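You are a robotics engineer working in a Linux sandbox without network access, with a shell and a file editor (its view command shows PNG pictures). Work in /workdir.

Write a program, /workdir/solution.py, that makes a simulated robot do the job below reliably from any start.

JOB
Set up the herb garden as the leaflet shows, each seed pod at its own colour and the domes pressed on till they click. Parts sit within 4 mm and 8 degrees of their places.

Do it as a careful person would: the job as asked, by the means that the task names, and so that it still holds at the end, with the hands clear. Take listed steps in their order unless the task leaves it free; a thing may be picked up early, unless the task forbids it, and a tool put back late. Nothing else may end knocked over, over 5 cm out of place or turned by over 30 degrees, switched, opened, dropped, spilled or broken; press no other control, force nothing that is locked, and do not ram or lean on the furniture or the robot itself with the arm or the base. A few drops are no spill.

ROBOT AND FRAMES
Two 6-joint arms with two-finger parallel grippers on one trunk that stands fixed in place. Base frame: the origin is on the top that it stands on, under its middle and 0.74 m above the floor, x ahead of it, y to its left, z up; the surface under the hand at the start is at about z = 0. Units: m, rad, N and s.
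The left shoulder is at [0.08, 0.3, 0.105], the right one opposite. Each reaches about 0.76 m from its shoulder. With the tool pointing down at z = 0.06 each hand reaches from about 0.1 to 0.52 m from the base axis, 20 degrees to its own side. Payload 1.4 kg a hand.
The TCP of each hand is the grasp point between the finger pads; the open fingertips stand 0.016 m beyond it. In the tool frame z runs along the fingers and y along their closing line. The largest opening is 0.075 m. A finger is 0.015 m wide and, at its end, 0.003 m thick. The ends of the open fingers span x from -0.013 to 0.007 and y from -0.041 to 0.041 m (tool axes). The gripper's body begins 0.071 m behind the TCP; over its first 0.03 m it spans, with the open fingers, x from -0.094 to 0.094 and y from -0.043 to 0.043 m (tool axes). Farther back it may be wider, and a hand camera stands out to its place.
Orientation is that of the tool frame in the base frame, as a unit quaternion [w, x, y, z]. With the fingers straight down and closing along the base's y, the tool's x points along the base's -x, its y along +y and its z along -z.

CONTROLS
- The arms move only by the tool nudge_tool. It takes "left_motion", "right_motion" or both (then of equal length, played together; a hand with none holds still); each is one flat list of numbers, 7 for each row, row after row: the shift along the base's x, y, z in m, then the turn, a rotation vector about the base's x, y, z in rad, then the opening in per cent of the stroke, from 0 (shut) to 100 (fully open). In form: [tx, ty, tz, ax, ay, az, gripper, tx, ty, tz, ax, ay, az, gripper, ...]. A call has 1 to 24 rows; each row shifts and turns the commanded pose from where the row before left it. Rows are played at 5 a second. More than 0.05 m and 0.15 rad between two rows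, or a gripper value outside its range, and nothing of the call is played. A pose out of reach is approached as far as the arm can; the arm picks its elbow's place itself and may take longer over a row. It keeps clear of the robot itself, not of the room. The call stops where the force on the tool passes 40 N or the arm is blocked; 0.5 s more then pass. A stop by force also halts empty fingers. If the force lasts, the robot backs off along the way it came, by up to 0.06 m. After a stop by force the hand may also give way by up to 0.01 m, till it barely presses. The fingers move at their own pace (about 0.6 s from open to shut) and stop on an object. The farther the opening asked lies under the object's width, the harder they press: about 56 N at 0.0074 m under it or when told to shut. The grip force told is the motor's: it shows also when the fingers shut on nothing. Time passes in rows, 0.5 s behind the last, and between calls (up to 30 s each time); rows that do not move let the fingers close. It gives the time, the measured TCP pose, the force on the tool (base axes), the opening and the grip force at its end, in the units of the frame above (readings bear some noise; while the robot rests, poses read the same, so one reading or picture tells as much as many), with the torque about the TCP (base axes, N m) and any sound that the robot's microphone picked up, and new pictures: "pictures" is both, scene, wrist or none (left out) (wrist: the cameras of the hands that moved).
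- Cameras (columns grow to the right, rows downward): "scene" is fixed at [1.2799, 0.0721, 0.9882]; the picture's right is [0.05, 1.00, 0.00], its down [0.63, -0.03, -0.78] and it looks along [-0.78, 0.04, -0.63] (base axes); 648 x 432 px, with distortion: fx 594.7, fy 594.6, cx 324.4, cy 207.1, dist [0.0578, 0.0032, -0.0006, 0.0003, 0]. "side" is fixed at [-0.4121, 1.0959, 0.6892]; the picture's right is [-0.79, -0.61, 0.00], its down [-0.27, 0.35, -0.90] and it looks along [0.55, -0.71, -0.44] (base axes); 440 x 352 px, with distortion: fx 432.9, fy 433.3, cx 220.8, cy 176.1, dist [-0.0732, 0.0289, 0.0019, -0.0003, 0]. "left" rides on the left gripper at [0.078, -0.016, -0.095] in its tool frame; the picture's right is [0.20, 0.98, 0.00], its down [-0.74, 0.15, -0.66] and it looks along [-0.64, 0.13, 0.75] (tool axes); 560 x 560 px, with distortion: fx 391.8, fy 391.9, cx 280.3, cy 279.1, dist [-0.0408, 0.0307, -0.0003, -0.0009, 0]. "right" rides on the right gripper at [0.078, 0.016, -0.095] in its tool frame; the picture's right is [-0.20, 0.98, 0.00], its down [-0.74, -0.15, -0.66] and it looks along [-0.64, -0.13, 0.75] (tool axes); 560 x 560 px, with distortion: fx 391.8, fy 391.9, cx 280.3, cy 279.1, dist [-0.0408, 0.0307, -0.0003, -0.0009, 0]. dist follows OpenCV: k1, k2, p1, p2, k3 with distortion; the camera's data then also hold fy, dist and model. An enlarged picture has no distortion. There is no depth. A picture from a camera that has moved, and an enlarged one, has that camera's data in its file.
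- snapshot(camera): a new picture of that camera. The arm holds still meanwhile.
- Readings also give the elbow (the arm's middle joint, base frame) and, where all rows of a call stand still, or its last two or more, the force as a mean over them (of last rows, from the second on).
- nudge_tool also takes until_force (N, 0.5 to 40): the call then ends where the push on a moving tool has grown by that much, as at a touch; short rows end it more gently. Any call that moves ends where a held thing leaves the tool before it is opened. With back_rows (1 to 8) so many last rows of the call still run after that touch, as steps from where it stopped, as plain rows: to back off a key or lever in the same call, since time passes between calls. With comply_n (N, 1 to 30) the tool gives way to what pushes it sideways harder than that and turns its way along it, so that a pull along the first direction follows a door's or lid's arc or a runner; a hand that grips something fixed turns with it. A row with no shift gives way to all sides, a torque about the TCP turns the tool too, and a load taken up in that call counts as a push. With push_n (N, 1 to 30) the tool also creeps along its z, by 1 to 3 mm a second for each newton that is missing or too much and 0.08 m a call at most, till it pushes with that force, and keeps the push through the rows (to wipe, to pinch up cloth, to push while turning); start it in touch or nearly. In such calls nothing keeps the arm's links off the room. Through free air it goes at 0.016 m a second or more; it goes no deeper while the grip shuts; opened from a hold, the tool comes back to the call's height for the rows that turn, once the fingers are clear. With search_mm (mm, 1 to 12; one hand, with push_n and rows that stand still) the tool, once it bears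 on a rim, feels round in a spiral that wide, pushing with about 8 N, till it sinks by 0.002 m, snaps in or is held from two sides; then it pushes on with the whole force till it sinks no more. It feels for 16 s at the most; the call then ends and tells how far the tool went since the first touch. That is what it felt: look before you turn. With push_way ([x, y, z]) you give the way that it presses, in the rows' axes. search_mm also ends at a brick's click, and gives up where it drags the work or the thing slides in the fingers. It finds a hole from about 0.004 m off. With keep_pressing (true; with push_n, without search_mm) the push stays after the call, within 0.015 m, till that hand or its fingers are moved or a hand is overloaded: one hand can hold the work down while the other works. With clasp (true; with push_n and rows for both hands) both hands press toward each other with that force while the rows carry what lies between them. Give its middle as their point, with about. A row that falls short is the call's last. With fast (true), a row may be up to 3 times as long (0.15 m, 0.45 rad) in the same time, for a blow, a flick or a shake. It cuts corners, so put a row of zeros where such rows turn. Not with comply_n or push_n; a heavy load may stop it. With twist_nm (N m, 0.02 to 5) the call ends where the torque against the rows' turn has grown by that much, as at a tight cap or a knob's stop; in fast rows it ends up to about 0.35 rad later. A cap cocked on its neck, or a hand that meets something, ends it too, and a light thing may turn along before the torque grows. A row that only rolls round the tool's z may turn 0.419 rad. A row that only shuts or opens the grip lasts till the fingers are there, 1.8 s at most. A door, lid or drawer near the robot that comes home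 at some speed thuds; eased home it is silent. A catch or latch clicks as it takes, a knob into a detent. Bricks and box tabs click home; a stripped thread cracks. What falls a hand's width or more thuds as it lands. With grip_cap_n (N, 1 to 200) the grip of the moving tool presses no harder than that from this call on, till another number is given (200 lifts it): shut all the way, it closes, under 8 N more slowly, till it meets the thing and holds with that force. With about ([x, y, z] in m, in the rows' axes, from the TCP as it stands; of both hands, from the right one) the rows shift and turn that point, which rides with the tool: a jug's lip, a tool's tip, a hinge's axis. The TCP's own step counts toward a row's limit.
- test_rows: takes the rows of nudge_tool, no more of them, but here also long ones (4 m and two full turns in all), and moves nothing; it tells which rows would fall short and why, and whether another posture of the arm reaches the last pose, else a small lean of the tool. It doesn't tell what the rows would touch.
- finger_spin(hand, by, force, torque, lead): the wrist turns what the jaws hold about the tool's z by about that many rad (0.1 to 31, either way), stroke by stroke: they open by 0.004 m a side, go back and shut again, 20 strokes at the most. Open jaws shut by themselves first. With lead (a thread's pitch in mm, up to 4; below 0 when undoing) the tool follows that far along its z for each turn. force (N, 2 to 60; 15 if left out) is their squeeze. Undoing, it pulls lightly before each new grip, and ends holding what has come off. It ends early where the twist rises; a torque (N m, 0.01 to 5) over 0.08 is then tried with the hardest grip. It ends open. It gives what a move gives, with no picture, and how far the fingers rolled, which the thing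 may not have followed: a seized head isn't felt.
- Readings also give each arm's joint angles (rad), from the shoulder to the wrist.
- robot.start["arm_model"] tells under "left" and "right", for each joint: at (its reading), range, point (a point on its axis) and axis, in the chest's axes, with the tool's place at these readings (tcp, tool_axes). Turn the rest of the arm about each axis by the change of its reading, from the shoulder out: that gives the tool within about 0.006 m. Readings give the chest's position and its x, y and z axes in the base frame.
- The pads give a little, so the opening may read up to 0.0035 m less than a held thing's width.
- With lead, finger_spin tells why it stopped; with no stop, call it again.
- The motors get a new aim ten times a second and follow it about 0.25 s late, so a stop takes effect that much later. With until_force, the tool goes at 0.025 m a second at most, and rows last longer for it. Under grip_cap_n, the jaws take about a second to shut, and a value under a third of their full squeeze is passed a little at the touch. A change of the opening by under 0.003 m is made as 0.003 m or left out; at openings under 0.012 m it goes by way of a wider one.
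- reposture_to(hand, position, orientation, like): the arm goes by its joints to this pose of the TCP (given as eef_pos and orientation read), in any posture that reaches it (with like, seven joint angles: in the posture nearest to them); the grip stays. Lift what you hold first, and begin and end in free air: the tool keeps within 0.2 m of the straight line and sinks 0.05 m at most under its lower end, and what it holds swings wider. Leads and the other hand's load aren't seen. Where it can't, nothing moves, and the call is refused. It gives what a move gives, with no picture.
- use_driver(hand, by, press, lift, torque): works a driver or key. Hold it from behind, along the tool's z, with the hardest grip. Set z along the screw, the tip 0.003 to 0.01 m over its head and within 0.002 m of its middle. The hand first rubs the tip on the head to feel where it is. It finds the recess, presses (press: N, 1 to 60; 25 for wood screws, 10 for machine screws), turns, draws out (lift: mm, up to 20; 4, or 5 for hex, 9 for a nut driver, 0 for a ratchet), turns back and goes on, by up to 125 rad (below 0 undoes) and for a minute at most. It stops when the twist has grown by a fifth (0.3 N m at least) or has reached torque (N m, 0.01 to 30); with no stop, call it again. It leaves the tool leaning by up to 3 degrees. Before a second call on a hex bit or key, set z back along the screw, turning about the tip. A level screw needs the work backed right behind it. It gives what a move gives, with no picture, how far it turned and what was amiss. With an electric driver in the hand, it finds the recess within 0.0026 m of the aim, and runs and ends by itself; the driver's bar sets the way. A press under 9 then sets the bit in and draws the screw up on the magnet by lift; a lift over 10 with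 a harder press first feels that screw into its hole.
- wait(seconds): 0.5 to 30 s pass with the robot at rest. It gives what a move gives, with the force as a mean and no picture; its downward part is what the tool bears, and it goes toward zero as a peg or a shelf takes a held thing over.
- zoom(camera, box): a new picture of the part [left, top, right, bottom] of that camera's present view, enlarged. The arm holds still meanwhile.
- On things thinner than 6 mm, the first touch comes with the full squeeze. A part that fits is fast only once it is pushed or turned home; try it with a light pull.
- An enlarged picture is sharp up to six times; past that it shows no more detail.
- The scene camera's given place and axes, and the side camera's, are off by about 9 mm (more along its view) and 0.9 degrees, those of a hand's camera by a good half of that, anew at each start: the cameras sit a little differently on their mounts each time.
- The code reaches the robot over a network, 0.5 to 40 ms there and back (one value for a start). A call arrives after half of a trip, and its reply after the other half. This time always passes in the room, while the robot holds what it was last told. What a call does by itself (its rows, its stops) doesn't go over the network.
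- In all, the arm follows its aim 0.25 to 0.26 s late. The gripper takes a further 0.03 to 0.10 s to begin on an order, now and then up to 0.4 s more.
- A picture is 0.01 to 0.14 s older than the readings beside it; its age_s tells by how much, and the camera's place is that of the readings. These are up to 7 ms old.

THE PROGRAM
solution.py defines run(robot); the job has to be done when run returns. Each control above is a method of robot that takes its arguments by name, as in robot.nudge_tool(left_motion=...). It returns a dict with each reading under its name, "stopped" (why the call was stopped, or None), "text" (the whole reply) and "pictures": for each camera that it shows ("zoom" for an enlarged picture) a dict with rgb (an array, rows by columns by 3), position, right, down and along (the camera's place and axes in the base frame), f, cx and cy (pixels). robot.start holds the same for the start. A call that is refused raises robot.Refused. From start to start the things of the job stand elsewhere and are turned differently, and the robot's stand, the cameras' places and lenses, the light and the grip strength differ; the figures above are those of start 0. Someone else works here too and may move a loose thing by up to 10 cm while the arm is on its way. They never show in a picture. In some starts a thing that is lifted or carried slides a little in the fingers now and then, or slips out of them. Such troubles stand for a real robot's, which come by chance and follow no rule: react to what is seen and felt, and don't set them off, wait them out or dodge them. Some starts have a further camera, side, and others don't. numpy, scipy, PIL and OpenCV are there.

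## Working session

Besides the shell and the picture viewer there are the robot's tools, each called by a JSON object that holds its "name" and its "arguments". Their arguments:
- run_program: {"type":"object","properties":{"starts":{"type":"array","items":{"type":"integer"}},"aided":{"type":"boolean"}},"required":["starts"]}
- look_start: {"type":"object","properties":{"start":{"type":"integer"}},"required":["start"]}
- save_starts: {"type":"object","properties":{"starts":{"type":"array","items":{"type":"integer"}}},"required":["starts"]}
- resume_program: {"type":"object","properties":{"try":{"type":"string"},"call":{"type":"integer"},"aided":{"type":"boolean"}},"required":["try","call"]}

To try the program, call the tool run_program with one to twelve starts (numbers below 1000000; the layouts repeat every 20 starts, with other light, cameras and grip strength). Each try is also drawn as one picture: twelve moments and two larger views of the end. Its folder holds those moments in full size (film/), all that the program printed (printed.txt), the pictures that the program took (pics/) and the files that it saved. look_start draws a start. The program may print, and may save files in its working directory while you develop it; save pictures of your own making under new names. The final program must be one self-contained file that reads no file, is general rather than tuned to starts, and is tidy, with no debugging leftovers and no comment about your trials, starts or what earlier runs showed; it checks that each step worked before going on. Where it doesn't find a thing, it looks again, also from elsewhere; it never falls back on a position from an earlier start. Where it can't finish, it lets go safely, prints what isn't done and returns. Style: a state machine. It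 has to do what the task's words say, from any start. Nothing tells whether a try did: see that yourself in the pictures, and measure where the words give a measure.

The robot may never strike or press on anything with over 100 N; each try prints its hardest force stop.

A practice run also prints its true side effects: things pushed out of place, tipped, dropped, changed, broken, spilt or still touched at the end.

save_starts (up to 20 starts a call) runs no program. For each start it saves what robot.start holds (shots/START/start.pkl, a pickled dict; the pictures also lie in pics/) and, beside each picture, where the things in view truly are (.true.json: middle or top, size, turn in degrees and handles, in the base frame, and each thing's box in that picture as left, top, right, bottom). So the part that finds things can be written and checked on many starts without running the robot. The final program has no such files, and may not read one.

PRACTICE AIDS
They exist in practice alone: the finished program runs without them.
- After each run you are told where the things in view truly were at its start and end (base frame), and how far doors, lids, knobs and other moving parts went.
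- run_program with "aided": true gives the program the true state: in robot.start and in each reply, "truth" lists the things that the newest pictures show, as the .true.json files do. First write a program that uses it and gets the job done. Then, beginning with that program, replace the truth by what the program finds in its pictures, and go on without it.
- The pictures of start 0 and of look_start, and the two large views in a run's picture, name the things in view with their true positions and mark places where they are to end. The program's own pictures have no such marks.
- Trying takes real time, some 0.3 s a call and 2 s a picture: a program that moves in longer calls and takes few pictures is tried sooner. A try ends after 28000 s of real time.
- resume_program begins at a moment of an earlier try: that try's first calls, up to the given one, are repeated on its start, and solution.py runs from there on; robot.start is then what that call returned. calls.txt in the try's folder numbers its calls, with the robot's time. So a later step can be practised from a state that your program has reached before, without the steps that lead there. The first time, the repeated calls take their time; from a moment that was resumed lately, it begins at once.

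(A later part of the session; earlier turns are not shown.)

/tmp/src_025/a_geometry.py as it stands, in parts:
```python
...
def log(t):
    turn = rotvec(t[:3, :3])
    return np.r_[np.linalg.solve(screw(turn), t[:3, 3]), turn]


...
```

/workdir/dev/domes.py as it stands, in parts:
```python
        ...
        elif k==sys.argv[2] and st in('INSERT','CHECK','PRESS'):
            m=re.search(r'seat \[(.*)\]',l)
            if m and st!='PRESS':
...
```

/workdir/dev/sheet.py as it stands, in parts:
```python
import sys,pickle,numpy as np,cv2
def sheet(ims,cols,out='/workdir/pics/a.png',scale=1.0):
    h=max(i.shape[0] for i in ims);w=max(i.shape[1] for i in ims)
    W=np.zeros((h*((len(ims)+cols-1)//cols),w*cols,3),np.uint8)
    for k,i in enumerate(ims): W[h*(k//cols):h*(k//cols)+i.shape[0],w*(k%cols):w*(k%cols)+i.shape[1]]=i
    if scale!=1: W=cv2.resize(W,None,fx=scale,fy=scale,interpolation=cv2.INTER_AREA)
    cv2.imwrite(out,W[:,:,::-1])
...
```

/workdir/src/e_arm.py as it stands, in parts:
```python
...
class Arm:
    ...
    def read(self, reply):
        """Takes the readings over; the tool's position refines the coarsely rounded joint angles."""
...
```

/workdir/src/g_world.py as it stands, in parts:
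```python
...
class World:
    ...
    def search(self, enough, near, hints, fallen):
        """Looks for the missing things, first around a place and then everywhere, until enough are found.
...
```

```bash
cd /workdir && grep -h -A0 "TRIAL .* 10 " runs/029*/log.txt | sort -s -k2,2 | cut -c7-100; grep -h "^TEXT" runs/029*/log.txt | cut -c1-260 | head -5; grep -h "search" runs/029*/log.txt | head -8 | cut -c1-250
```

```text
hookX 10 9.5 [4. 1. 4.] [-4. -1. 6.] slide [-0.1 -0.4 0.5 -1.2 0.1 0. ]
hookX 10 0.9 [4. 0. 2.] [ 2. -1. 4.] slide [ 0.1 -0. -0.2 0.1 -0. -0. ]
hookX 10 -0.4 [ 5. -0. 2.] [-1. 1. 3.] slide [-0. 0.2 0.3 -0.2 -0.1 -0. ]
hookX 10 8.6 [ 2. -1. 3.] [-2. 1. 8.] slide [ 0.8 -0. 1.1 -0. -1.6 -0. ]
hookX 10 1.2 [ 3. -0. 2.] [2. 1. 4.] slide [ 0. -0.1 0.7 -0.3 0.2 -0. ]
hookX 10 2.9 [4. 0. 4.] [-4. 1. 3.] slide [ 1.8 -5.6 0.2 -8.8 -0.1 0. ]
hookX 10 5.3 [ 3. -1. 5.] [ 2. -1. 8.] slide [ 0.4 -4.2 2.3 -11.2 0. 0. ]
hookY 10 -0.4 [ 2. -1. 4.] [0. 0. 2.] slide [ 0.3 -0. 0.9 0.2 -0.5 0. ]
hookY 10 0.3 [ 4. -1. 2.] [1. 1. 1.] slide [ 0.1 0.1 -0.1 0.2 -0.2 -0. ]
hookY 10 -0.7 [ 2. -1. 2.] [-2. -1. 2.] slide [ 0.1 -0.1 -0.3 -0. -0.2 -0. ]
hookY 10 0.3 [ 2. -1. 2.] [0. 1. 1.] slide [ 0.1 0.1 0.1 0.1 -0.2 -0. ]
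hookY 10 -0.0 [ 2. -1. 1.] [-1. 1. 2.] slide [ 0.1 0.1 0. 0.1 -0.1 -0. ]
hookY 10 3.7 [ 3. -1. 2.] [4. 0. 1.] slide [ 0.2 -0.2 -0.7 -0.1 -0.2 -0. ]
hookY 10 6.6 [ 0. -2. 1.] [ 3. -1. 0.] slide [ 0.2 -0. 1.8 -4.1 -3.5 -0. ]
hookY 10 5.5 [ 0. -1. 2.] [4. 0. 1.] slide [-0.1 0.2 0.3 -0.2 -0.7 -0. ]
plain 10 4.2 [0. 1. 1.] [4. 0. 1.] slide [ 0.1 -0. -0.4 0.6 0.2 -0. ]
plain 10 10.5 [5. 1. 7.] [ 7. -0. 8.] slide [-0. 0.1 -0.7 -0.2 0.1 -0. ]
plain 10 3.8 [ 4. -2. 3.] [ 7. -2. 1.] slide [ 0. -0. 0.4 -0.1 -0.2 0. ]
plain 10 9.5 [3. 0. 3.] [-0. 2. 8.] slide [-0. -0.1 0. -0.2 0.2 -0. ]
plain 10 7.2 [-1. -0. 1.] [3. 0. 2.] slide [-0. 0.3 1.3 -1.3 -1.1 -0. ]
plain 10 8.4 [ 1. -1. 4.] [ 4. -1. 2.] slide [-0. -0.4 1.7 -1.5 -0.3 0. ]
plain 10 7.5 [ 1. -1. 3.] [ 4. -0. 2.] slide [-0.3 0.5 2. -1.2 -1.2 0. ]
plain 10 12.1 [ 5. -0. 6.] [ 2. -2. 10.] slide [ 0.5 -0.4 -0.8 -0.1 0. 0. ]
seek 10 1.8 [0. 1. 0.] [0. 1. 0.] slide [ 0.2 -0.8 1. -0.6 0.3 -0. ]
seek 10 0.9 [ 0. -1. 1.] [ 0. -1. 1.] slide [ 0.8 -2.7 6.2 -3.5 0.1 0. ]
seek 10 6.0 [-0. -0. 0.] [-0. -0. 0.] slide [ 0.8 -0.4 4.1 -2.9 -3.6 -0. ]
seek 10 -0.3 [0. 0. 0.] [0. 0. 0.] slide [-0.1 0. 2. -0.1 -0.2 -0. ]
seek 10 0.1 [ 1. -0. 0.] [ 1. -0. 0.] slide [ 0.1 0.1 3.6 1. -0.5 -0. ]
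seek 10 3.5 [-1. 0. 0.] [-1. 0. 0.] slide [-0.2 -0.8 1.3 -0.9 0.6 -0. ]
spiral 10 0.6 [ 4. -1. 2.] [ 0. -1. 1.] slide [ 0.2 -0.3 -0.2 -0.1 -0. 0. ]
spiral 10 9.5 [ 3. -1. 1.] [-1. 0. 8.] slide [ 0.2 -0.5 1.6 -1.8 -0.7 0. ]
spiral 10 9.1 [ 4. -0. 3.] [-4. 1. 8.] slide [ 0.3 -0.1 0.2 -0.3 -0.4 -0. ]
spiral 10 9.0 [2. 1. 1.] [-2. -1. 7.] slide [ 0.1 -0.1 -0.1 -0.2 -0.3 0. ]
spiral 10 6.2 [0. 2. 3.] [-2. -1. 3.] slide [ 0.9 -4.8 3. -13.4 -1. 0. ]
spiral 10 9.4 [ 4. -0. 2.] [ 1. -1. 10.] slide [ 0.4 0. 0. 0.7 -0.6 -0. ]
TEXT time: 328.2 left_eef_pos: [0.2881, 0.245, 0.1059] left_orientation: [0.043, 0.147, 0.988, -0.022] left_wrist_force: [0.3, 0.6, 0.3] left_mean force: [0.23, 0.29, 0.27] left_wrist_torque: [-0.01, 0.02, -0.03] left_width: 0.0451 left_grip_force: 9.9 left_jo
TEXT time: 419.3 left_eef_pos: [0.2886, 0.2478, 0.0975] left_orientation: [0.027, 0.147, 0.988, -0.033] left_wrist_force: [0.3, -1.1, 0.8] left_mean force: [0.65, -0.42, 0.79] left_wrist_torque: [0.0, 0.01, -0.03] left_width: 0.0455 left_grip_force: 7.1 left_j
TEXT time: 523.2 left_eef_pos: [0.2888, 0.2473, 0.1083] left_orientation: [0.075, 0.147, 0.986, -0.037] left_wrist_force: [-0.1, -0.5, 0.3] left_mean force: [0.05, 0.09, 0.77] left_wrist_torque: [0.02, 0.04, 0.03] left_width: 0.0455 left_grip_force: 10.0 left_
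TEXT time: 669.7 left_eef_pos: [0.2806, 0.1134, 0.1149] left_orientation: [0.037, 0.165, 0.985, -0.04] left_wrist_force: [-6.1, 3.5, 7.0] left_mean force: [-1.03, 0.99, 9.0] left_wrist_torque: [-0.03, -0.11, 0.0] left_width: 0.0444 left_grip_force: 18.9 left_j
TEXT time: 763.6 left_eef_pos: [0.285, 0.1153, 0.1135] left_orientation: [-0.005, 0.162, 0.985, -0.057] left_wrist_force: [-5.6, 3.0, 7.3] left_mean force: [0.31, 0.44, 8.64] left_wrist_torque: [-0.14, -0.07, 0.02] left_width: 0.0444 left_grip_force: 18.5 left
#189 push_n=5 search=4 !! the left tool went since the first touch: [0.0011, -0.0006, -0.0072] stopped in row 6 (left hand): it sank and bears again, or is held from two sides; the comma F [0 0 0] w 45.1 g 10 z 105.9
#241 push_n=5 search=4 !! the left tool went since the first touch: [0.0005, 0.0, -0.0155] stopped in row 6 (left hand): it sank and bears again, or is held from two sides; the commanded F [0 1 0] w 45.8 g 7 z 97.6
#304 push_n=5 search=4 !! the left tool went since the first touch: [0.0022, 0.0019, -0.0078] stopped in row 6 (left hand): it sank and bears again, or is held from two sides; the comman F [0 0 0] w 45.5 g 9 z 108.3
#396 push_n=5 search=4 !! the left tool went since the first touch: [0.0011, 0.0006, -0.0018] F [-6 4 7] w 44.4 g 19 z 114.9
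#445 push_n=5 search=4 !! the left tool went since the first touch: [0.0002, 0.0005, -0.0017] F [-6 3 7] w 44.4 g 18 z 113.5
#185 push_n=5 search=4 !! the left tool went since the first touch: [0.0016, -0.0008, -0.0094] stopped in row 6 (left hand): it sank and bears again, or is held from two sides; the comma F [0 0 0] w 45.6 g 9 z 98.6
#238 push_n=5 search=4 !! the left tool went since the first touch: [-0.0015, -0.0001, -0.0143] stopped in row 6 (left hand): it sank and bears again, or is held from two sides; the comm F [ 0 -1 0] w 45.6 g 7 z 98.5
#470 push_n=5 search=4 !! the left tool went since the first touch: [-0.0002, -0.0014, -0.0013] F [ 2 0 10] w 44.5 g 18 z 116.7
```

```bash
cd /workdir && cat > /tmp/h.py <<'E'
import re,glob,numpy as np, matplotlib; matplotlib.use('Agg'); import matplotlib.pyplot as p
R=[]
for f in sorted(glob.glob('runs/032*/log.txt')):
    L=open(f).read().split('\n')
    for i,l in enumerate(L):
        if l.startswith('TRIAL'):
            v=l.split(); seats=[list(map(float,re.search(r'seat \[(.*)\]',x)[1].split())) for x in L[i-6:i] if 'seat [' in x]
            R.append((v[1]=='hook',float(v[9]),float(v[11]),float(v[17]),float(v[19]),float(v[20]),np.hypot(*seats[-1][:2]),np.hypot(*seats[-1][3:5])))
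R=np.array(R); fig,a=p.subplots(1,4,figsize=(16,4.5)); c=np.where(R[:,0],'r','b')
for ax,k,n in zip(a,(2,3,6,4),('Fz','e before','aside after','slide')): ax.scatter(R[:,k]+np.random.uniform(-.2,.2,len(R))*(k==2),R[:,1],c=c,s=14); ax.set_xlabel(n); ax.grid()
p.tight_layout(); p.savefig('pics/a.png',dpi=80)
E
python /tmp/h.py
```

```text
Traceback (most recent call last):
  File "/tmp/h.py", line 1, in <module>
    import re,glob,numpy as np, matplotlib; matplotlib.use('Agg'); import matplotlib.pyplot as p
    ^^^^^^^^^^^^^^^^^^^^^^^^^^^^^^^^^^^^^^
ModuleNotFoundError: No module named 'matplotlib'
```

View /workdir/pics/a.png

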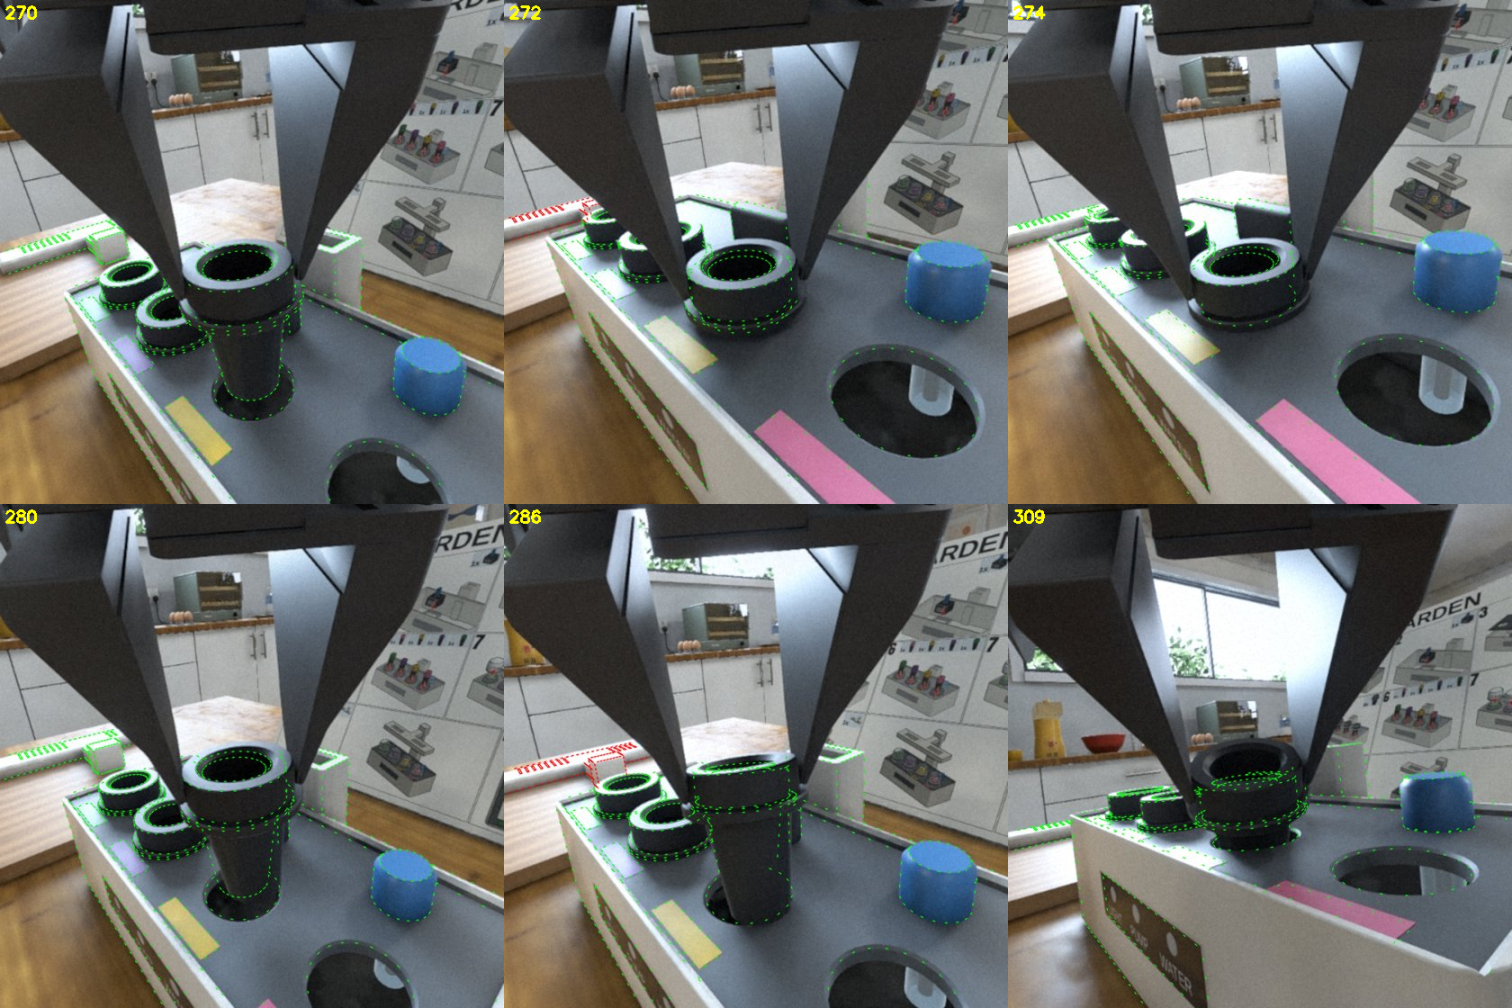

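```bash
cd /workdir; wc -l src/*; cat mk.sh; cat src/h_job.py
```

```text
   165 src/a_geometry.py
   340 src/b_shapes.py
   172 src/c_filter.py
   388 src/d_vision.py
   281 src/e_arm.py
   163 src/f_plan.py
   274 src/g_world.py
   493 src/h_job.py
  2276 total
#!/bin/bash
# usage: mk.sh 'dict(...)' [extra.py]
cd /workdir
{ cat src/*.py dev/hook.py; sed "s|^_cfg = CFG|_cfg = $1|" dev/log.py; [ -n "$2" ] && cat $2; } > solution.py
python -c "import ast;ast.parse(open('solution.py').read())"
# ----------------------------------------------------------------------------------------------
# The job.

MOST_SETBACKS = 10
MOST_PUSHES = 3
SEATED = 3 * MM            # the height over its seat up to which a part needs no push
NEARLY_SEATED = 4.5 * MM
ARM_GIVE = 3 * MM          # by which the readings overstate how deep a fingertip has pushed
TILTS = (45 * DEG, 75 * DEG)    # of the fingers against a part's axis: the most that is good, and that will do
SET_DOWN_FORCE = 5
CLICK_FORCES = (10, 16, 21, 26)
WIGGLES = (0, 1.4 * MM, 2 * MM)
# A dome's way over a collar, as rows of mm to the side, mm over its seat and degrees of tilt.
HOOK = ((1, 17, 2), (3, 18, 8), (3, 15, 8), (3, 11, 8), (-1, 9.5, 8), (-4, 8.5, 6), (-4, 7, 2), (-2, 5.5, 0), (0, 4, 0))


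class State(Enum):
    SURVEY = auto()     # find the things
    CHOOSE = auto()     # take the leaflet's next step and plan it
    FIND = auto()       # look for what is missing
    REACH = auto()      # bring the fingers round the part
    GRASP = auto()      # shut them and lift
    CARRY = auto()      # take the part over its seat
    ALIGN = auto()      # line it up
    INSERT = auto()     # lower it home
    SLIP_ON = auto()    # work a dome over its collar
    RELEASE = auto()    # let go and back off
    CHECK = auto()      # see whether it sits
    PRESS = auto()      # push it home from above
    RECOVER = auto()    # get clear after a trouble
    FINISH = auto()     # clear the hands and tell what is not done
    DONE = auto()


@dataclass(eq=False)
class Step:
    """One part of the leaflet: it goes to a seat on the part of an earlier step."""
    kind: str
    base: "Step" = None
    seat: tuple = (0, 0, 0)
    label: int = None         # a pod goes by the colour of this label
    part: Thing = None        # once it sits
    clicked: bool = False
    staged: bool = False      # whether it has been set down on the way
    pushes: int = 0           # with a fingertip, since the part was put in
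    setbacks: int = 0

    def local(self):
        return pose(np.array(self.seat) * MM)

    def place(self):
        return self.base.part.frame.pose() @ self.local()

    def misfit(self, part):
        """How far a part lies to the side of the seat, how far above it, and how far it is turned."""
        spec, offset = KINDS[self.kind], inverse(self.place()) @ part.frame.pose()
        turn = abs(heading(offset)) if spec.headings else 0.0
        turn = min(turn, np.pi - turn) if spec.reversible else turn
        return np.linalg.norm(apply(offset, spec.depth * MM * Z)[:2]), offset[2, 3], max(lean(offset), turn)

    def entered_by(self, part):
        """Whether a part is so placed that a push from above may take it home."""
        spec, (aside, height, turn) = KINDS[self.kind], self.misfit(part)
        return aside < 5 * MM and turn < (15 if spec.clicks else 7) * DEG and -5 * MM < height < (spec.depth + 2) * MM


def leaflet():
    tank = Step("tank")
    deck = Step("deck", tank, (0, 0, 66))
    pots = [Step("pot", deck, (*hole, -36.3)) for hole in POT_HOLES]
    post = Step("post", tank, (*SOCKET, 65.5))
    return [tank, Step("pump", tank, (*CRADLE, 7)), deck, Step("gauge", deck, (*GAUGE_HOLE, -44.2)), *pots,
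            *(Step("pod", pot, (0, 0, 4), label) for label, pot in enumerate(pots)),
            *(Step("dome", pot, (0, 0, 46.3)) for pot in pots), post, Step("lamp", post, (0, 0, 116))]


def shows_grille(sight, side):
    """Whether a long face of the pump shows the bars of its grille."""
    across = np.linspace(-13, 13, 53)
    points = np.array([[(15 * side, y, z) for y in across] for z in (10, 14, 18)]) * MM
    light = cv2.remap(sight.view.tones[..., 0], sight.pixels_of(points).astype(np.float32), None, cv2.INTER_LINEAR).mean(0)
    return abs((light - light.mean()) @ np.exp(2j * np.pi * across / 4.1)) / len(across) > 0.015


class Job:
    def __init__(self, robot):
        self.world = World(robot)
        self.rig, self.belief = self.world.rig, self.world.belief
        self.steps = leaflet()
        self.step, self.arm = self.steps[0], self.rig.arms[0]
        self.part = self.plan = self.trouble = None
        self.origin = None              # where the part last rested on the table
        self.base = self.goal = None    # it is on its way to this pose on this thing, or on the table
        self.spots = []                 # flat places where a part may be set down

    def run(self):
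        state = State.SURVEY
        while state is not State.DONE:
            state = self.advance(state)

    def advance(self, state):
        clicks = self.rig.clicks
        try:
            following = getattr(self, state.name.lower())()
        except Trouble as trouble:
            self.trouble = trouble
            self.step.setbacks += 1
            following = State.RECOVER if self.step.setbacks < MOST_SETBACKS + 4 else State.FINISH
        if self.rig.clicks > clicks and self.spec.clicks and state in (State.SLIP_ON, State.PRESS):
            self.step.clicked = True
        return following

    # What the states share.

    @property
    def spec(self):
        return KINDS[self.step.kind]

    def loose_parts(self):
        used = [step.part for step in self.steps]
        return [thing for thing in self.world.things if thing.kind == self.step.kind and thing not in used]

    def all_at_hand(self):
        return self.world.tank.found and bool(self.loose_parts())

    def target(self):
        return self.base.frame.pose() @ self.goal if self.base else self.goal

    def grasping(self, distance):
        """The tool's pose at a distance behind its grip on the part."""
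        return backed(self.part.frame.pose() @ self.plan.tool, distance)

    def seating(self, height):
        """The tool's pose with the held part at a height over its goal."""
        return raised(self.target(), height) @ inverse(self.part.frame.link.value)

    def height(self):
        return self.step.misfit(self.part)[1]

    def unsettle(self, thing, shift_mm, turn_deg):
        """Allows for a thing having been pushed a little."""
        spin = turn_deg if KINDS[thing.kind].headings else 0
        self.world.loosen(thing, spread(shift_mm, (turn_deg, turn_deg, spin)))

    def look(self, may_be_hidden=False):
        """Takes pictures with the arms that are at work. They have to show the part and, near its seat, the garden."""
        world, part, other = self.world, self.part, self.rig.other(self.arm)
        near = self.base and np.linalg.norm((self.target() - part.frame.pose())[:2, 3]) < 40 * MM
        fits = [world.observe(self.rig.view(arm), part, *([world.tank] if near else []))
                for arm in ([self.arm] if parked(other) else [self.arm, other])]
        seen = {thing for fit in fits for thing in fit.seen}
        if near and any(fit.share(world.tank) > 0.15 for fit in fits) and not any(map(world.on_tank, seen - {part})):
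            raise Unseen(world.tank)
        if part not in seen and (not may_be_hidden or any(fit.lacks(part) for fit in fits)):
            raise Unseen(part)
        return next((fit for fit in fits[::-1] if part in fit.seen), fits[-1])

    def servo(self, goal, onward, point, tolerance):
        """Corrects and looks until a point of the tool is in line with its goal. Returns by how much it is still off."""
        for count in itertools.count():
            tool, hand = goal(), self.arm.hand.pose()
            miss = apply(hand, point) - apply(tool, point)
            aside, askew = np.linalg.norm(np.cross(miss, onward)), np.linalg.norm(rotvec((inverse(tool) @ hand)[:3, :3]))
            if count == 3 or (aside < tolerance * (1 + count / 4) and abs(miss @ onward) < 3 * MM and askew < 1.2 * DEG):
                return aside
            self.rig.settle(self.arm, tool, onward, point, 0.7 * tolerance)
            self.look(may_be_hidden=True)

    def put_back(self):
        self.base, self.goal = None, self.origin
        return State.CARRY

    def let_go(self):
        arm, part, level = self.arm, self.part, self.part.frame.pose()[2, 3]
        self.rig.ease(arm)
        arm.held = None
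        part.frame.hang_on(self.base and self.base.frame)
        part.frame.link.value = raised(part.frame.link.value, min(level - part.frame.pose()[2, 3], 0))
        self.unsettle(part, (1, 1, 1.5), 1.5)
        self.rig.open_to(arm, self.plan.grip.width * MM + PLAY)
        self.rig.withdraw(arm, backed(arm.hand.pose(), STANDOFF))

    # The states.

    def survey(self):
        self.world.survey()
        self.spots = [thing.frame.pose()[:3, 3] for thing in self.world.things if thing.kind == "dome"]
        return State.CHOOSE

    def choose(self):
        self.world.note_bounds()
        for step in self.steps:
            if step.part and not step.part.found:
                step.part = None
        step = next((step for step in self.steps if step.part is None), None)
        if step is None or step.setbacks >= MOST_SETBACKS:
            return State.FINISH
        if step is not self.step:
            self.step, self.part, self.origin, self.trouble = step, None, None, None
        if step.label is not None:
            step.kind = self.world.label_colours()[step.label] + " pod"
        if not self.all_at_hand():
            return State.FIND
        if step.base is None:
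            step.part = self.world.tank
            return State.CHOOSE
        parts = sorted(self.loose_parts(), key=lambda thing: np.linalg.norm((thing.frame.pose() - step.place())[:3, 3]))
        if step.entered_by(parts[0]) and (step.pushes < MOST_PUSHES or step.clicked):
            self.part, self.base, self.goal = parts[0], step.base.part, step.local()
            self.part.frame.hang_on(self.base.frame)
            return State.CHECK
        for steepest, self.base, self.part in itertools.product(TILTS, (step.base.part, None), parts):
            self.plan = self.plan_move(steepest)
            if self.plan:
                self.arm = self.plan.arm
                self.goal = inverse(self.base.frame.pose()) @ self.plan.goal if self.base else self.plan.goal
                return State.REACH
        step.setbacks += 3
        return State.FIND

    def plan_move(self, steepest):
        """Plans the part's way to its seat or, with no base, to where it can be taken anew."""
        spec, start, place = self.spec, self.part.frame.pose(), self.step.place()
        rooms = [self.world.room(arm, self.part, self.part.points()[:, 2].min()) for arm in self.rig.arms]
        if self.base:
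            return plan_transfer(rooms, spec, start, place, spec.hover * MM, steepest, whim=float(self.step.setbacks > 1))
        here = np.r_[apply(start, np.array(spec.grips[0].point) * MM)[:2], rooms[0].floor]
        spots = [here] if spec.flat or lean(start) > 45 * DEG else self.spots
        return plan_staging(rooms, spec, start, place, spots, steepest)

    def find(self):
        lost = [thing.middle() for thing in (self.world.tank, self.part, *self.world.everything)
                if thing and not thing.found and thing.kind in ("tank", self.step.kind)]
        near = next(place for place in (*lost, *self.spots, np.mean(WORK_AREA, 0)) if place[0] > WORK_AREA[0][0])
        hints = [(thing, None, thing.frame.pose()) for thing in self.world.everything]
        if self.step.base and self.world.tank.found:
            hints += [(thing, self.step.base.part.frame, self.step.local())
                      for thing in self.world.everything if thing.kind == self.step.kind]
        fallen = [self.step.kind] if isinstance(self.trouble, Slipped) or self.step.setbacks >= 3 else []
        self.world.search(self.all_at_hand, near * [1, 1, 0.5], hints, fallen)
        if not self.all_at_hand():
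            self.step.setbacks += 3
        if self.arm.held:
            return State.CARRY if self.world.tank.found else self.put_back()
        return State.CHOOSE

    def reach(self):
        arm, part, planned = self.arm, self.part, self.part.frame.pose()
        self.world.park(self.rig.other(arm))
        arm.opening = self.plan.grip.width * MM + PLAY
        self.world.travel(arm, arm.joints_for(self.grasping(STANDOFF)))
        sight = self.look().seen[part]
        facing = unit(inverse(sight.relative())[:3, 3])[0]
        if part.kind == "pump" and abs(facing) > 0.3 and shows_grille(sight, np.sign(facing)) != (facing < 0):
            part.frame.turn_round()
        moved = log(inverse(planned) @ part.frame.pose())
        if np.linalg.norm(moved[:3]) > 20 * MM or np.linalg.norm(moved[3:]) > 12 * DEG:
            self.step.setbacks += 1
            return State.CHOOSE
        onward = self.grasping(0)[:3, 2]
        self.servo(lambda: self.grasping(STANDOFF), onward, PAD, 3 * MM)
        self.rig.glide(arm, self.grasping(0))
        self.look()
        if self.servo(lambda: self.grasping(0), onward, PAD, 2 * MM) > 4.5 * MM:
            raise Blocked
        return State.GRASP

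    def grasp(self):
        arm, part, width = self.arm, self.part, self.plan.grip.width * MM
        if self.origin is None or not self.world.on_tank(part):
            self.origin = part.frame.pose()
        part.frame.hang_on(arm.hand)
        self.rig.open_to(arm, 0, self.spec.squeeze)
        self.unsettle(part, 1.5, 1.5)
        self.look(may_be_hidden=True)
        pads = apply(inverse(self.grasping(0)) @ arm.hand.pose(), PAD) - PAD
        if not width - 4.5 * MM < arm.width < width + 1.5 * MM or np.linalg.norm(pads) > 6.5 * MM:
            raise Blocked
        arm.held, arm.least_width = part, min(0.6 * arm.width, arm.width - 3 * MM)
        self.step.clicked, self.step.pushes = False, 0
        self.rig.withdraw(arm, raised(arm.hand.pose(), LIFT))
        self.unsettle(part, 0.7, 1.5)
        self.look(may_be_hidden=True)
        return State.CARRY

    def carry(self):
        arm, goal = self.arm, self.goal
        for turn in filter(self.spec.turnable, np.array([0, 15, -15, 30, -30, 60, -60, 180, 0]) * DEG):
            self.goal = goal @ pose(rotation=rot(Z, turn))
            reachable = min(margin(arm.joints_for(self.seating(height))) for height in (0, self.plan.hover)) > 0.02
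            if reachable:
                break
        if self.base and (not reachable or self.step.setbacks >= MOST_SETBACKS):
            return self.put_back()
        self.world.park(self.rig.other(arm))
        self.world.travel(arm, arm.joints_for(self.seating(self.plan.hover)))
        self.unsettle(self.part, 0.5, 1)
        if self.base and self.spec.hides_seat:
            self.world.watch(self.rig.other(arm), self.target()[:3, 3])
        return State.ALIGN

    def align(self):
        in_hole = self.base or (not self.spec.flat and self.goal[2, 3] < 10 * MM)
        entry, tolerance = ((self.spec.depth + 5) * MM, 0.9 * MM) if in_hole else (6 * MM, 4 * MM)
        if self.look().lacks(self.base) and not self.spec.clicks:
            raise Unseen(self.base)
        self.servo(lambda: self.seating(max(self.plan.hover, entry)), -Z, self.part.frame.link.value[:3, 3], tolerance + 1.6 * MM)
        self.poise(entry, tolerance)
        return State.SLIP_ON if self.base and self.spec.clicks else State.INSERT

    def poise(self, height, tolerance):
        self.rig.glide(self.arm, self.seating(height))
        self.unsettle(self.part, 0.3, 0.3)
        self.look(may_be_hidden=True)
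        self.servo(lambda: self.seating(height), -Z, self.part.frame.link.value[:3, 3], tolerance)

    def slip_on(self):
        """A dome that is partly on would take its pot along, so it is never lifted by much."""
        for attempt in range(4):
            if attempt:
                self.rig.ease(self.arm)
                self.poise(HOOK[0][1] * MM, 1.2 * MM)
            self.hook((-1) ** attempt)
            self.rig.lower(self.arm, self.seating(3 * MM))
            if self.sunk() < self.spec.snug * MM:
                break
        self.rig.press(self.arm, self.spec.push)
        self.sunk()
        return State.RELEASE

    def hook(self, side):
        """Lets one side of the part down past the rim of its seat, draws it against that rim and levels it."""
        across = side * unit((inverse(self.target()) @ self.arm.hand.pose())[:3, 1] * [1, 1, 0])
        rows = [row for a, b in zip(HOOK, HOOK[1:]) for row in np.linspace(a, b, 4)[1:]]
        places = [pose((aside * across + height * Z) * MM, rot(np.cross(Z, across), tilt * DEG)) for aside, height, tilt in rows]
        self.lead([self.target() @ place @ inverse(self.part.frame.link.value) for place in places])

    def lead(self, tools):
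        path = [self.arm.joints_for(tool) for tool in tools]
        if min(map(margin, path)) > 0:
            self.rig.follow(self.arm, path)

    def insert(self):
        arm, spec, step = self.arm, self.spec, self.step
        if not self.base:
            self.rig.lower(arm, self.seating(2 * MM))
            self.rig.press(arm, SET_DOWN_FORCE)
            step.setbacks += step.staged
            step.staged = True
            return State.RELEASE
        for radius in WIGGLES:
            if radius:
                self.wiggle(radius)
            self.rig.lower(arm, self.seating(2 * MM))
            height = self.sunk()
            if spec.snug and height < spec.snug * MM and step.misfit(self.part)[0] < max(1.5 * MM, (spec.depth * MM - height) / 2):
                self.rig.press(arm, spec.push)
                self.sunk()
                return State.RELEASE
            if height < (spec.depth - 5) * MM:
                for force in (spec.push, min(spec.push + 10, spec.squeeze)):
                    self.rig.press(arm, force)
                    if self.sunk() < NEARLY_SEATED:
                        break
                aside, height, _ = step.misfit(self.part)
                if (aside < 12 * MM and abs(height) < NEARLY_SEATED) or (step.setbacks and step.entered_by(self.part)):
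                    return State.RELEASE
                break
        step.setbacks += 1
        self.rig.ease(arm)
        self.rig.withdraw(arm, raised(arm.hand.pose(), (spec.depth + 10) * MM - self.height()))
        self.unsettle(self.part, 1, 1.5)
        return State.CARRY

    def wiggle(self, radius):
        """Leads the part round in small circles while it sinks past the rim of its seat."""
        shares = np.linspace(0, 1, 22)
        heights = (self.spec.depth + 1 - 5 * shares) * MM
        offsets = [rot(Z, 7 * np.pi * share) @ X * radius * min(1.3 - 0.6 * share, 8 - 8 * share) for share in shares]
        self.lead([pose(offset) @ self.seating(height) for offset, height in zip(offsets, heights)])

    def sunk(self):
        """How high the held part still is after a push, which may have slid the fingers along it."""
        part = self.part
        self.unsettle(part, (0.7, 0.7, 2), 1)
        if 0 < -self.height() < LONGEST_SLIDES[2]:
            part.frame.link.value = part.frame.link.value @ pose(-self.height() * Z)
        if not KINDS[self.base.kind].large:
            self.unsettle(self.base, (1, 1, 0), 0.5)
        self.look(may_be_hidden=True)
        return self.height()

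    def release(self):
        self.let_go()
        if not self.base:
            self.unsettle(self.part, 1, 3)
            self.part.frame.pin(None, self.goal, spread(99, (1, 1, 99)), pose(rotation=self.goal[:3, :3]))
        return State.CHECK

    def check(self):
        step, part = self.step, self.part
        if step.clicked:
            step.part = part
            part.frame.put(self.base.frame, step.local(), spread(0.7, (1, 1, 0)))
            return State.CHOOSE
        seen = part in self.look(may_be_hidden=True).seen
        if not self.base:
            return State.CHOOSE
        if not seen or not step.entered_by(part) or (self.height() > SEATED and not self.spec.clicks):
            self.unsettle(part, 1.5, 2)
            seen |= bool(self.world.inspect(part, (self.arm, self.rig.other(self.arm))))
        if not seen:
            raise Unseen(part)
        low = self.height() < (NEARLY_SEATED if step.pushes == MOST_PUSHES else SEATED)
        pushed_enough = step.pushes >= (MOST_PUSHES if self.spec.clicks else bool(self.spec.snug))
        if step.entered_by(part) and low and pushed_enough:
            step.part = part
            if self.spec.reversible and abs(heading(part.frame.link.value)) > np.pi / 2:
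                part.frame.turn_round()
            seated = step.local() @ pose(rotation=rot(Z, heading(part.frame.link.value)))
            part.frame.pin(self.base.frame, seated, spread((2, 2, 0.5), (1, 1, 99)))
            return State.CHOOSE
        if step.entered_by(part) and step.pushes < MOST_PUSHES:
            return State.PRESS
        step.setbacks += 1
        return State.CHOOSE

    def press(self):
        part, clicks = self.part, self.rig.clicks
        top = np.array(self.spec.top) * MM
        self.step.pushes += 1
        arm, rotation = plan_press([self.world.room(arm) for arm in self.rig.arms], apply(part.frame.pose(), top))
        self.arm = arm

        def over(height):
            return pose(apply(part.frame.pose(), top) + height * Z, rotation) @ pose(-FINGERTIP)

        self.world.park(self.rig.other(arm))
        self.world.travel(arm, arm.joints_for(over(25 * MM)))
        self.rig.open_to(arm, 0, 10)
        self.look()
        self.servo(lambda: over(10 * MM), -Z, FINGERTIP, 1.5 * MM)
        self.rig.lower(arm, over(2 * MM))
        for force in CLICK_FORCES if self.spec.clicks else (self.spec.push + 4 * self.step.pushes,):
            self.rig.press(arm, force)
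            if self.rig.clicks > clicks or np.linalg.norm((over(0) - arm.hand.pose())[:2, 3]) > 6 * MM:
                break
        sunk = np.clip((over(0) - arm.hand.pose())[2, 3] - ARM_GIVE, 0, max(self.height(), 0))
        part.frame.link.value = raised(part.frame.link.value, -sunk)
        self.rig.ease(arm)
        self.rig.withdraw(arm, raised(arm.hand.pose(), 25 * MM))
        self.unsettle(part, (1, 1, 3), 3)
        return State.CHECK

    def recover(self):
        arm, part, trouble = self.arm, self.part, self.trouble
        unseen = trouble.args[0] if isinstance(trouble, Unseen) else None
        if isinstance(trouble, Slipped):
            arm.held = None
            self.world.lose(part)
        self.rig.ease(arm)
        if arm.held and unseen is part and not self.base:
            self.rig.lower(arm, self.seating(0))
            return State.RELEASE
        if part and part.frame.parent is arm.hand and not arm.held:
            self.base = None
            self.let_go()
        elif arm.opening and not arm.held:
            self.rig.withdraw(arm, backed(arm.hand.pose(), STANDOFF / 2))
        self.world.rise(arm, max(arm.hand.pose()[2, 3] + 40 * MM, 0.2))
        if unseen and unseen is not arm.held:
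            self.world.lose(unseen)
        if arm.held and unseen and unseen is not self.world.tank:
            return self.put_back()
        return State.FIND

    def finish(self):
        with contextlib.suppress(Trouble):
            if self.arm.held:
                self.base = None
                self.rig.lower(self.arm, raised(self.arm.hand.pose(), -self.part.points()[:, 2].min()))
                self.rig.press(self.arm, 4)
                self.let_go()
        for arm in self.rig.arms:
            with contextlib.suppress(Trouble):
                self.world.park(arm)
        left = [step.kind for step in self.steps if step.part is None]
        print("Not done: " + ", ".join(left) if left else "The herb garden is set up.")
        return State.DONE


def run(robot):
    Job(robot).run()
```

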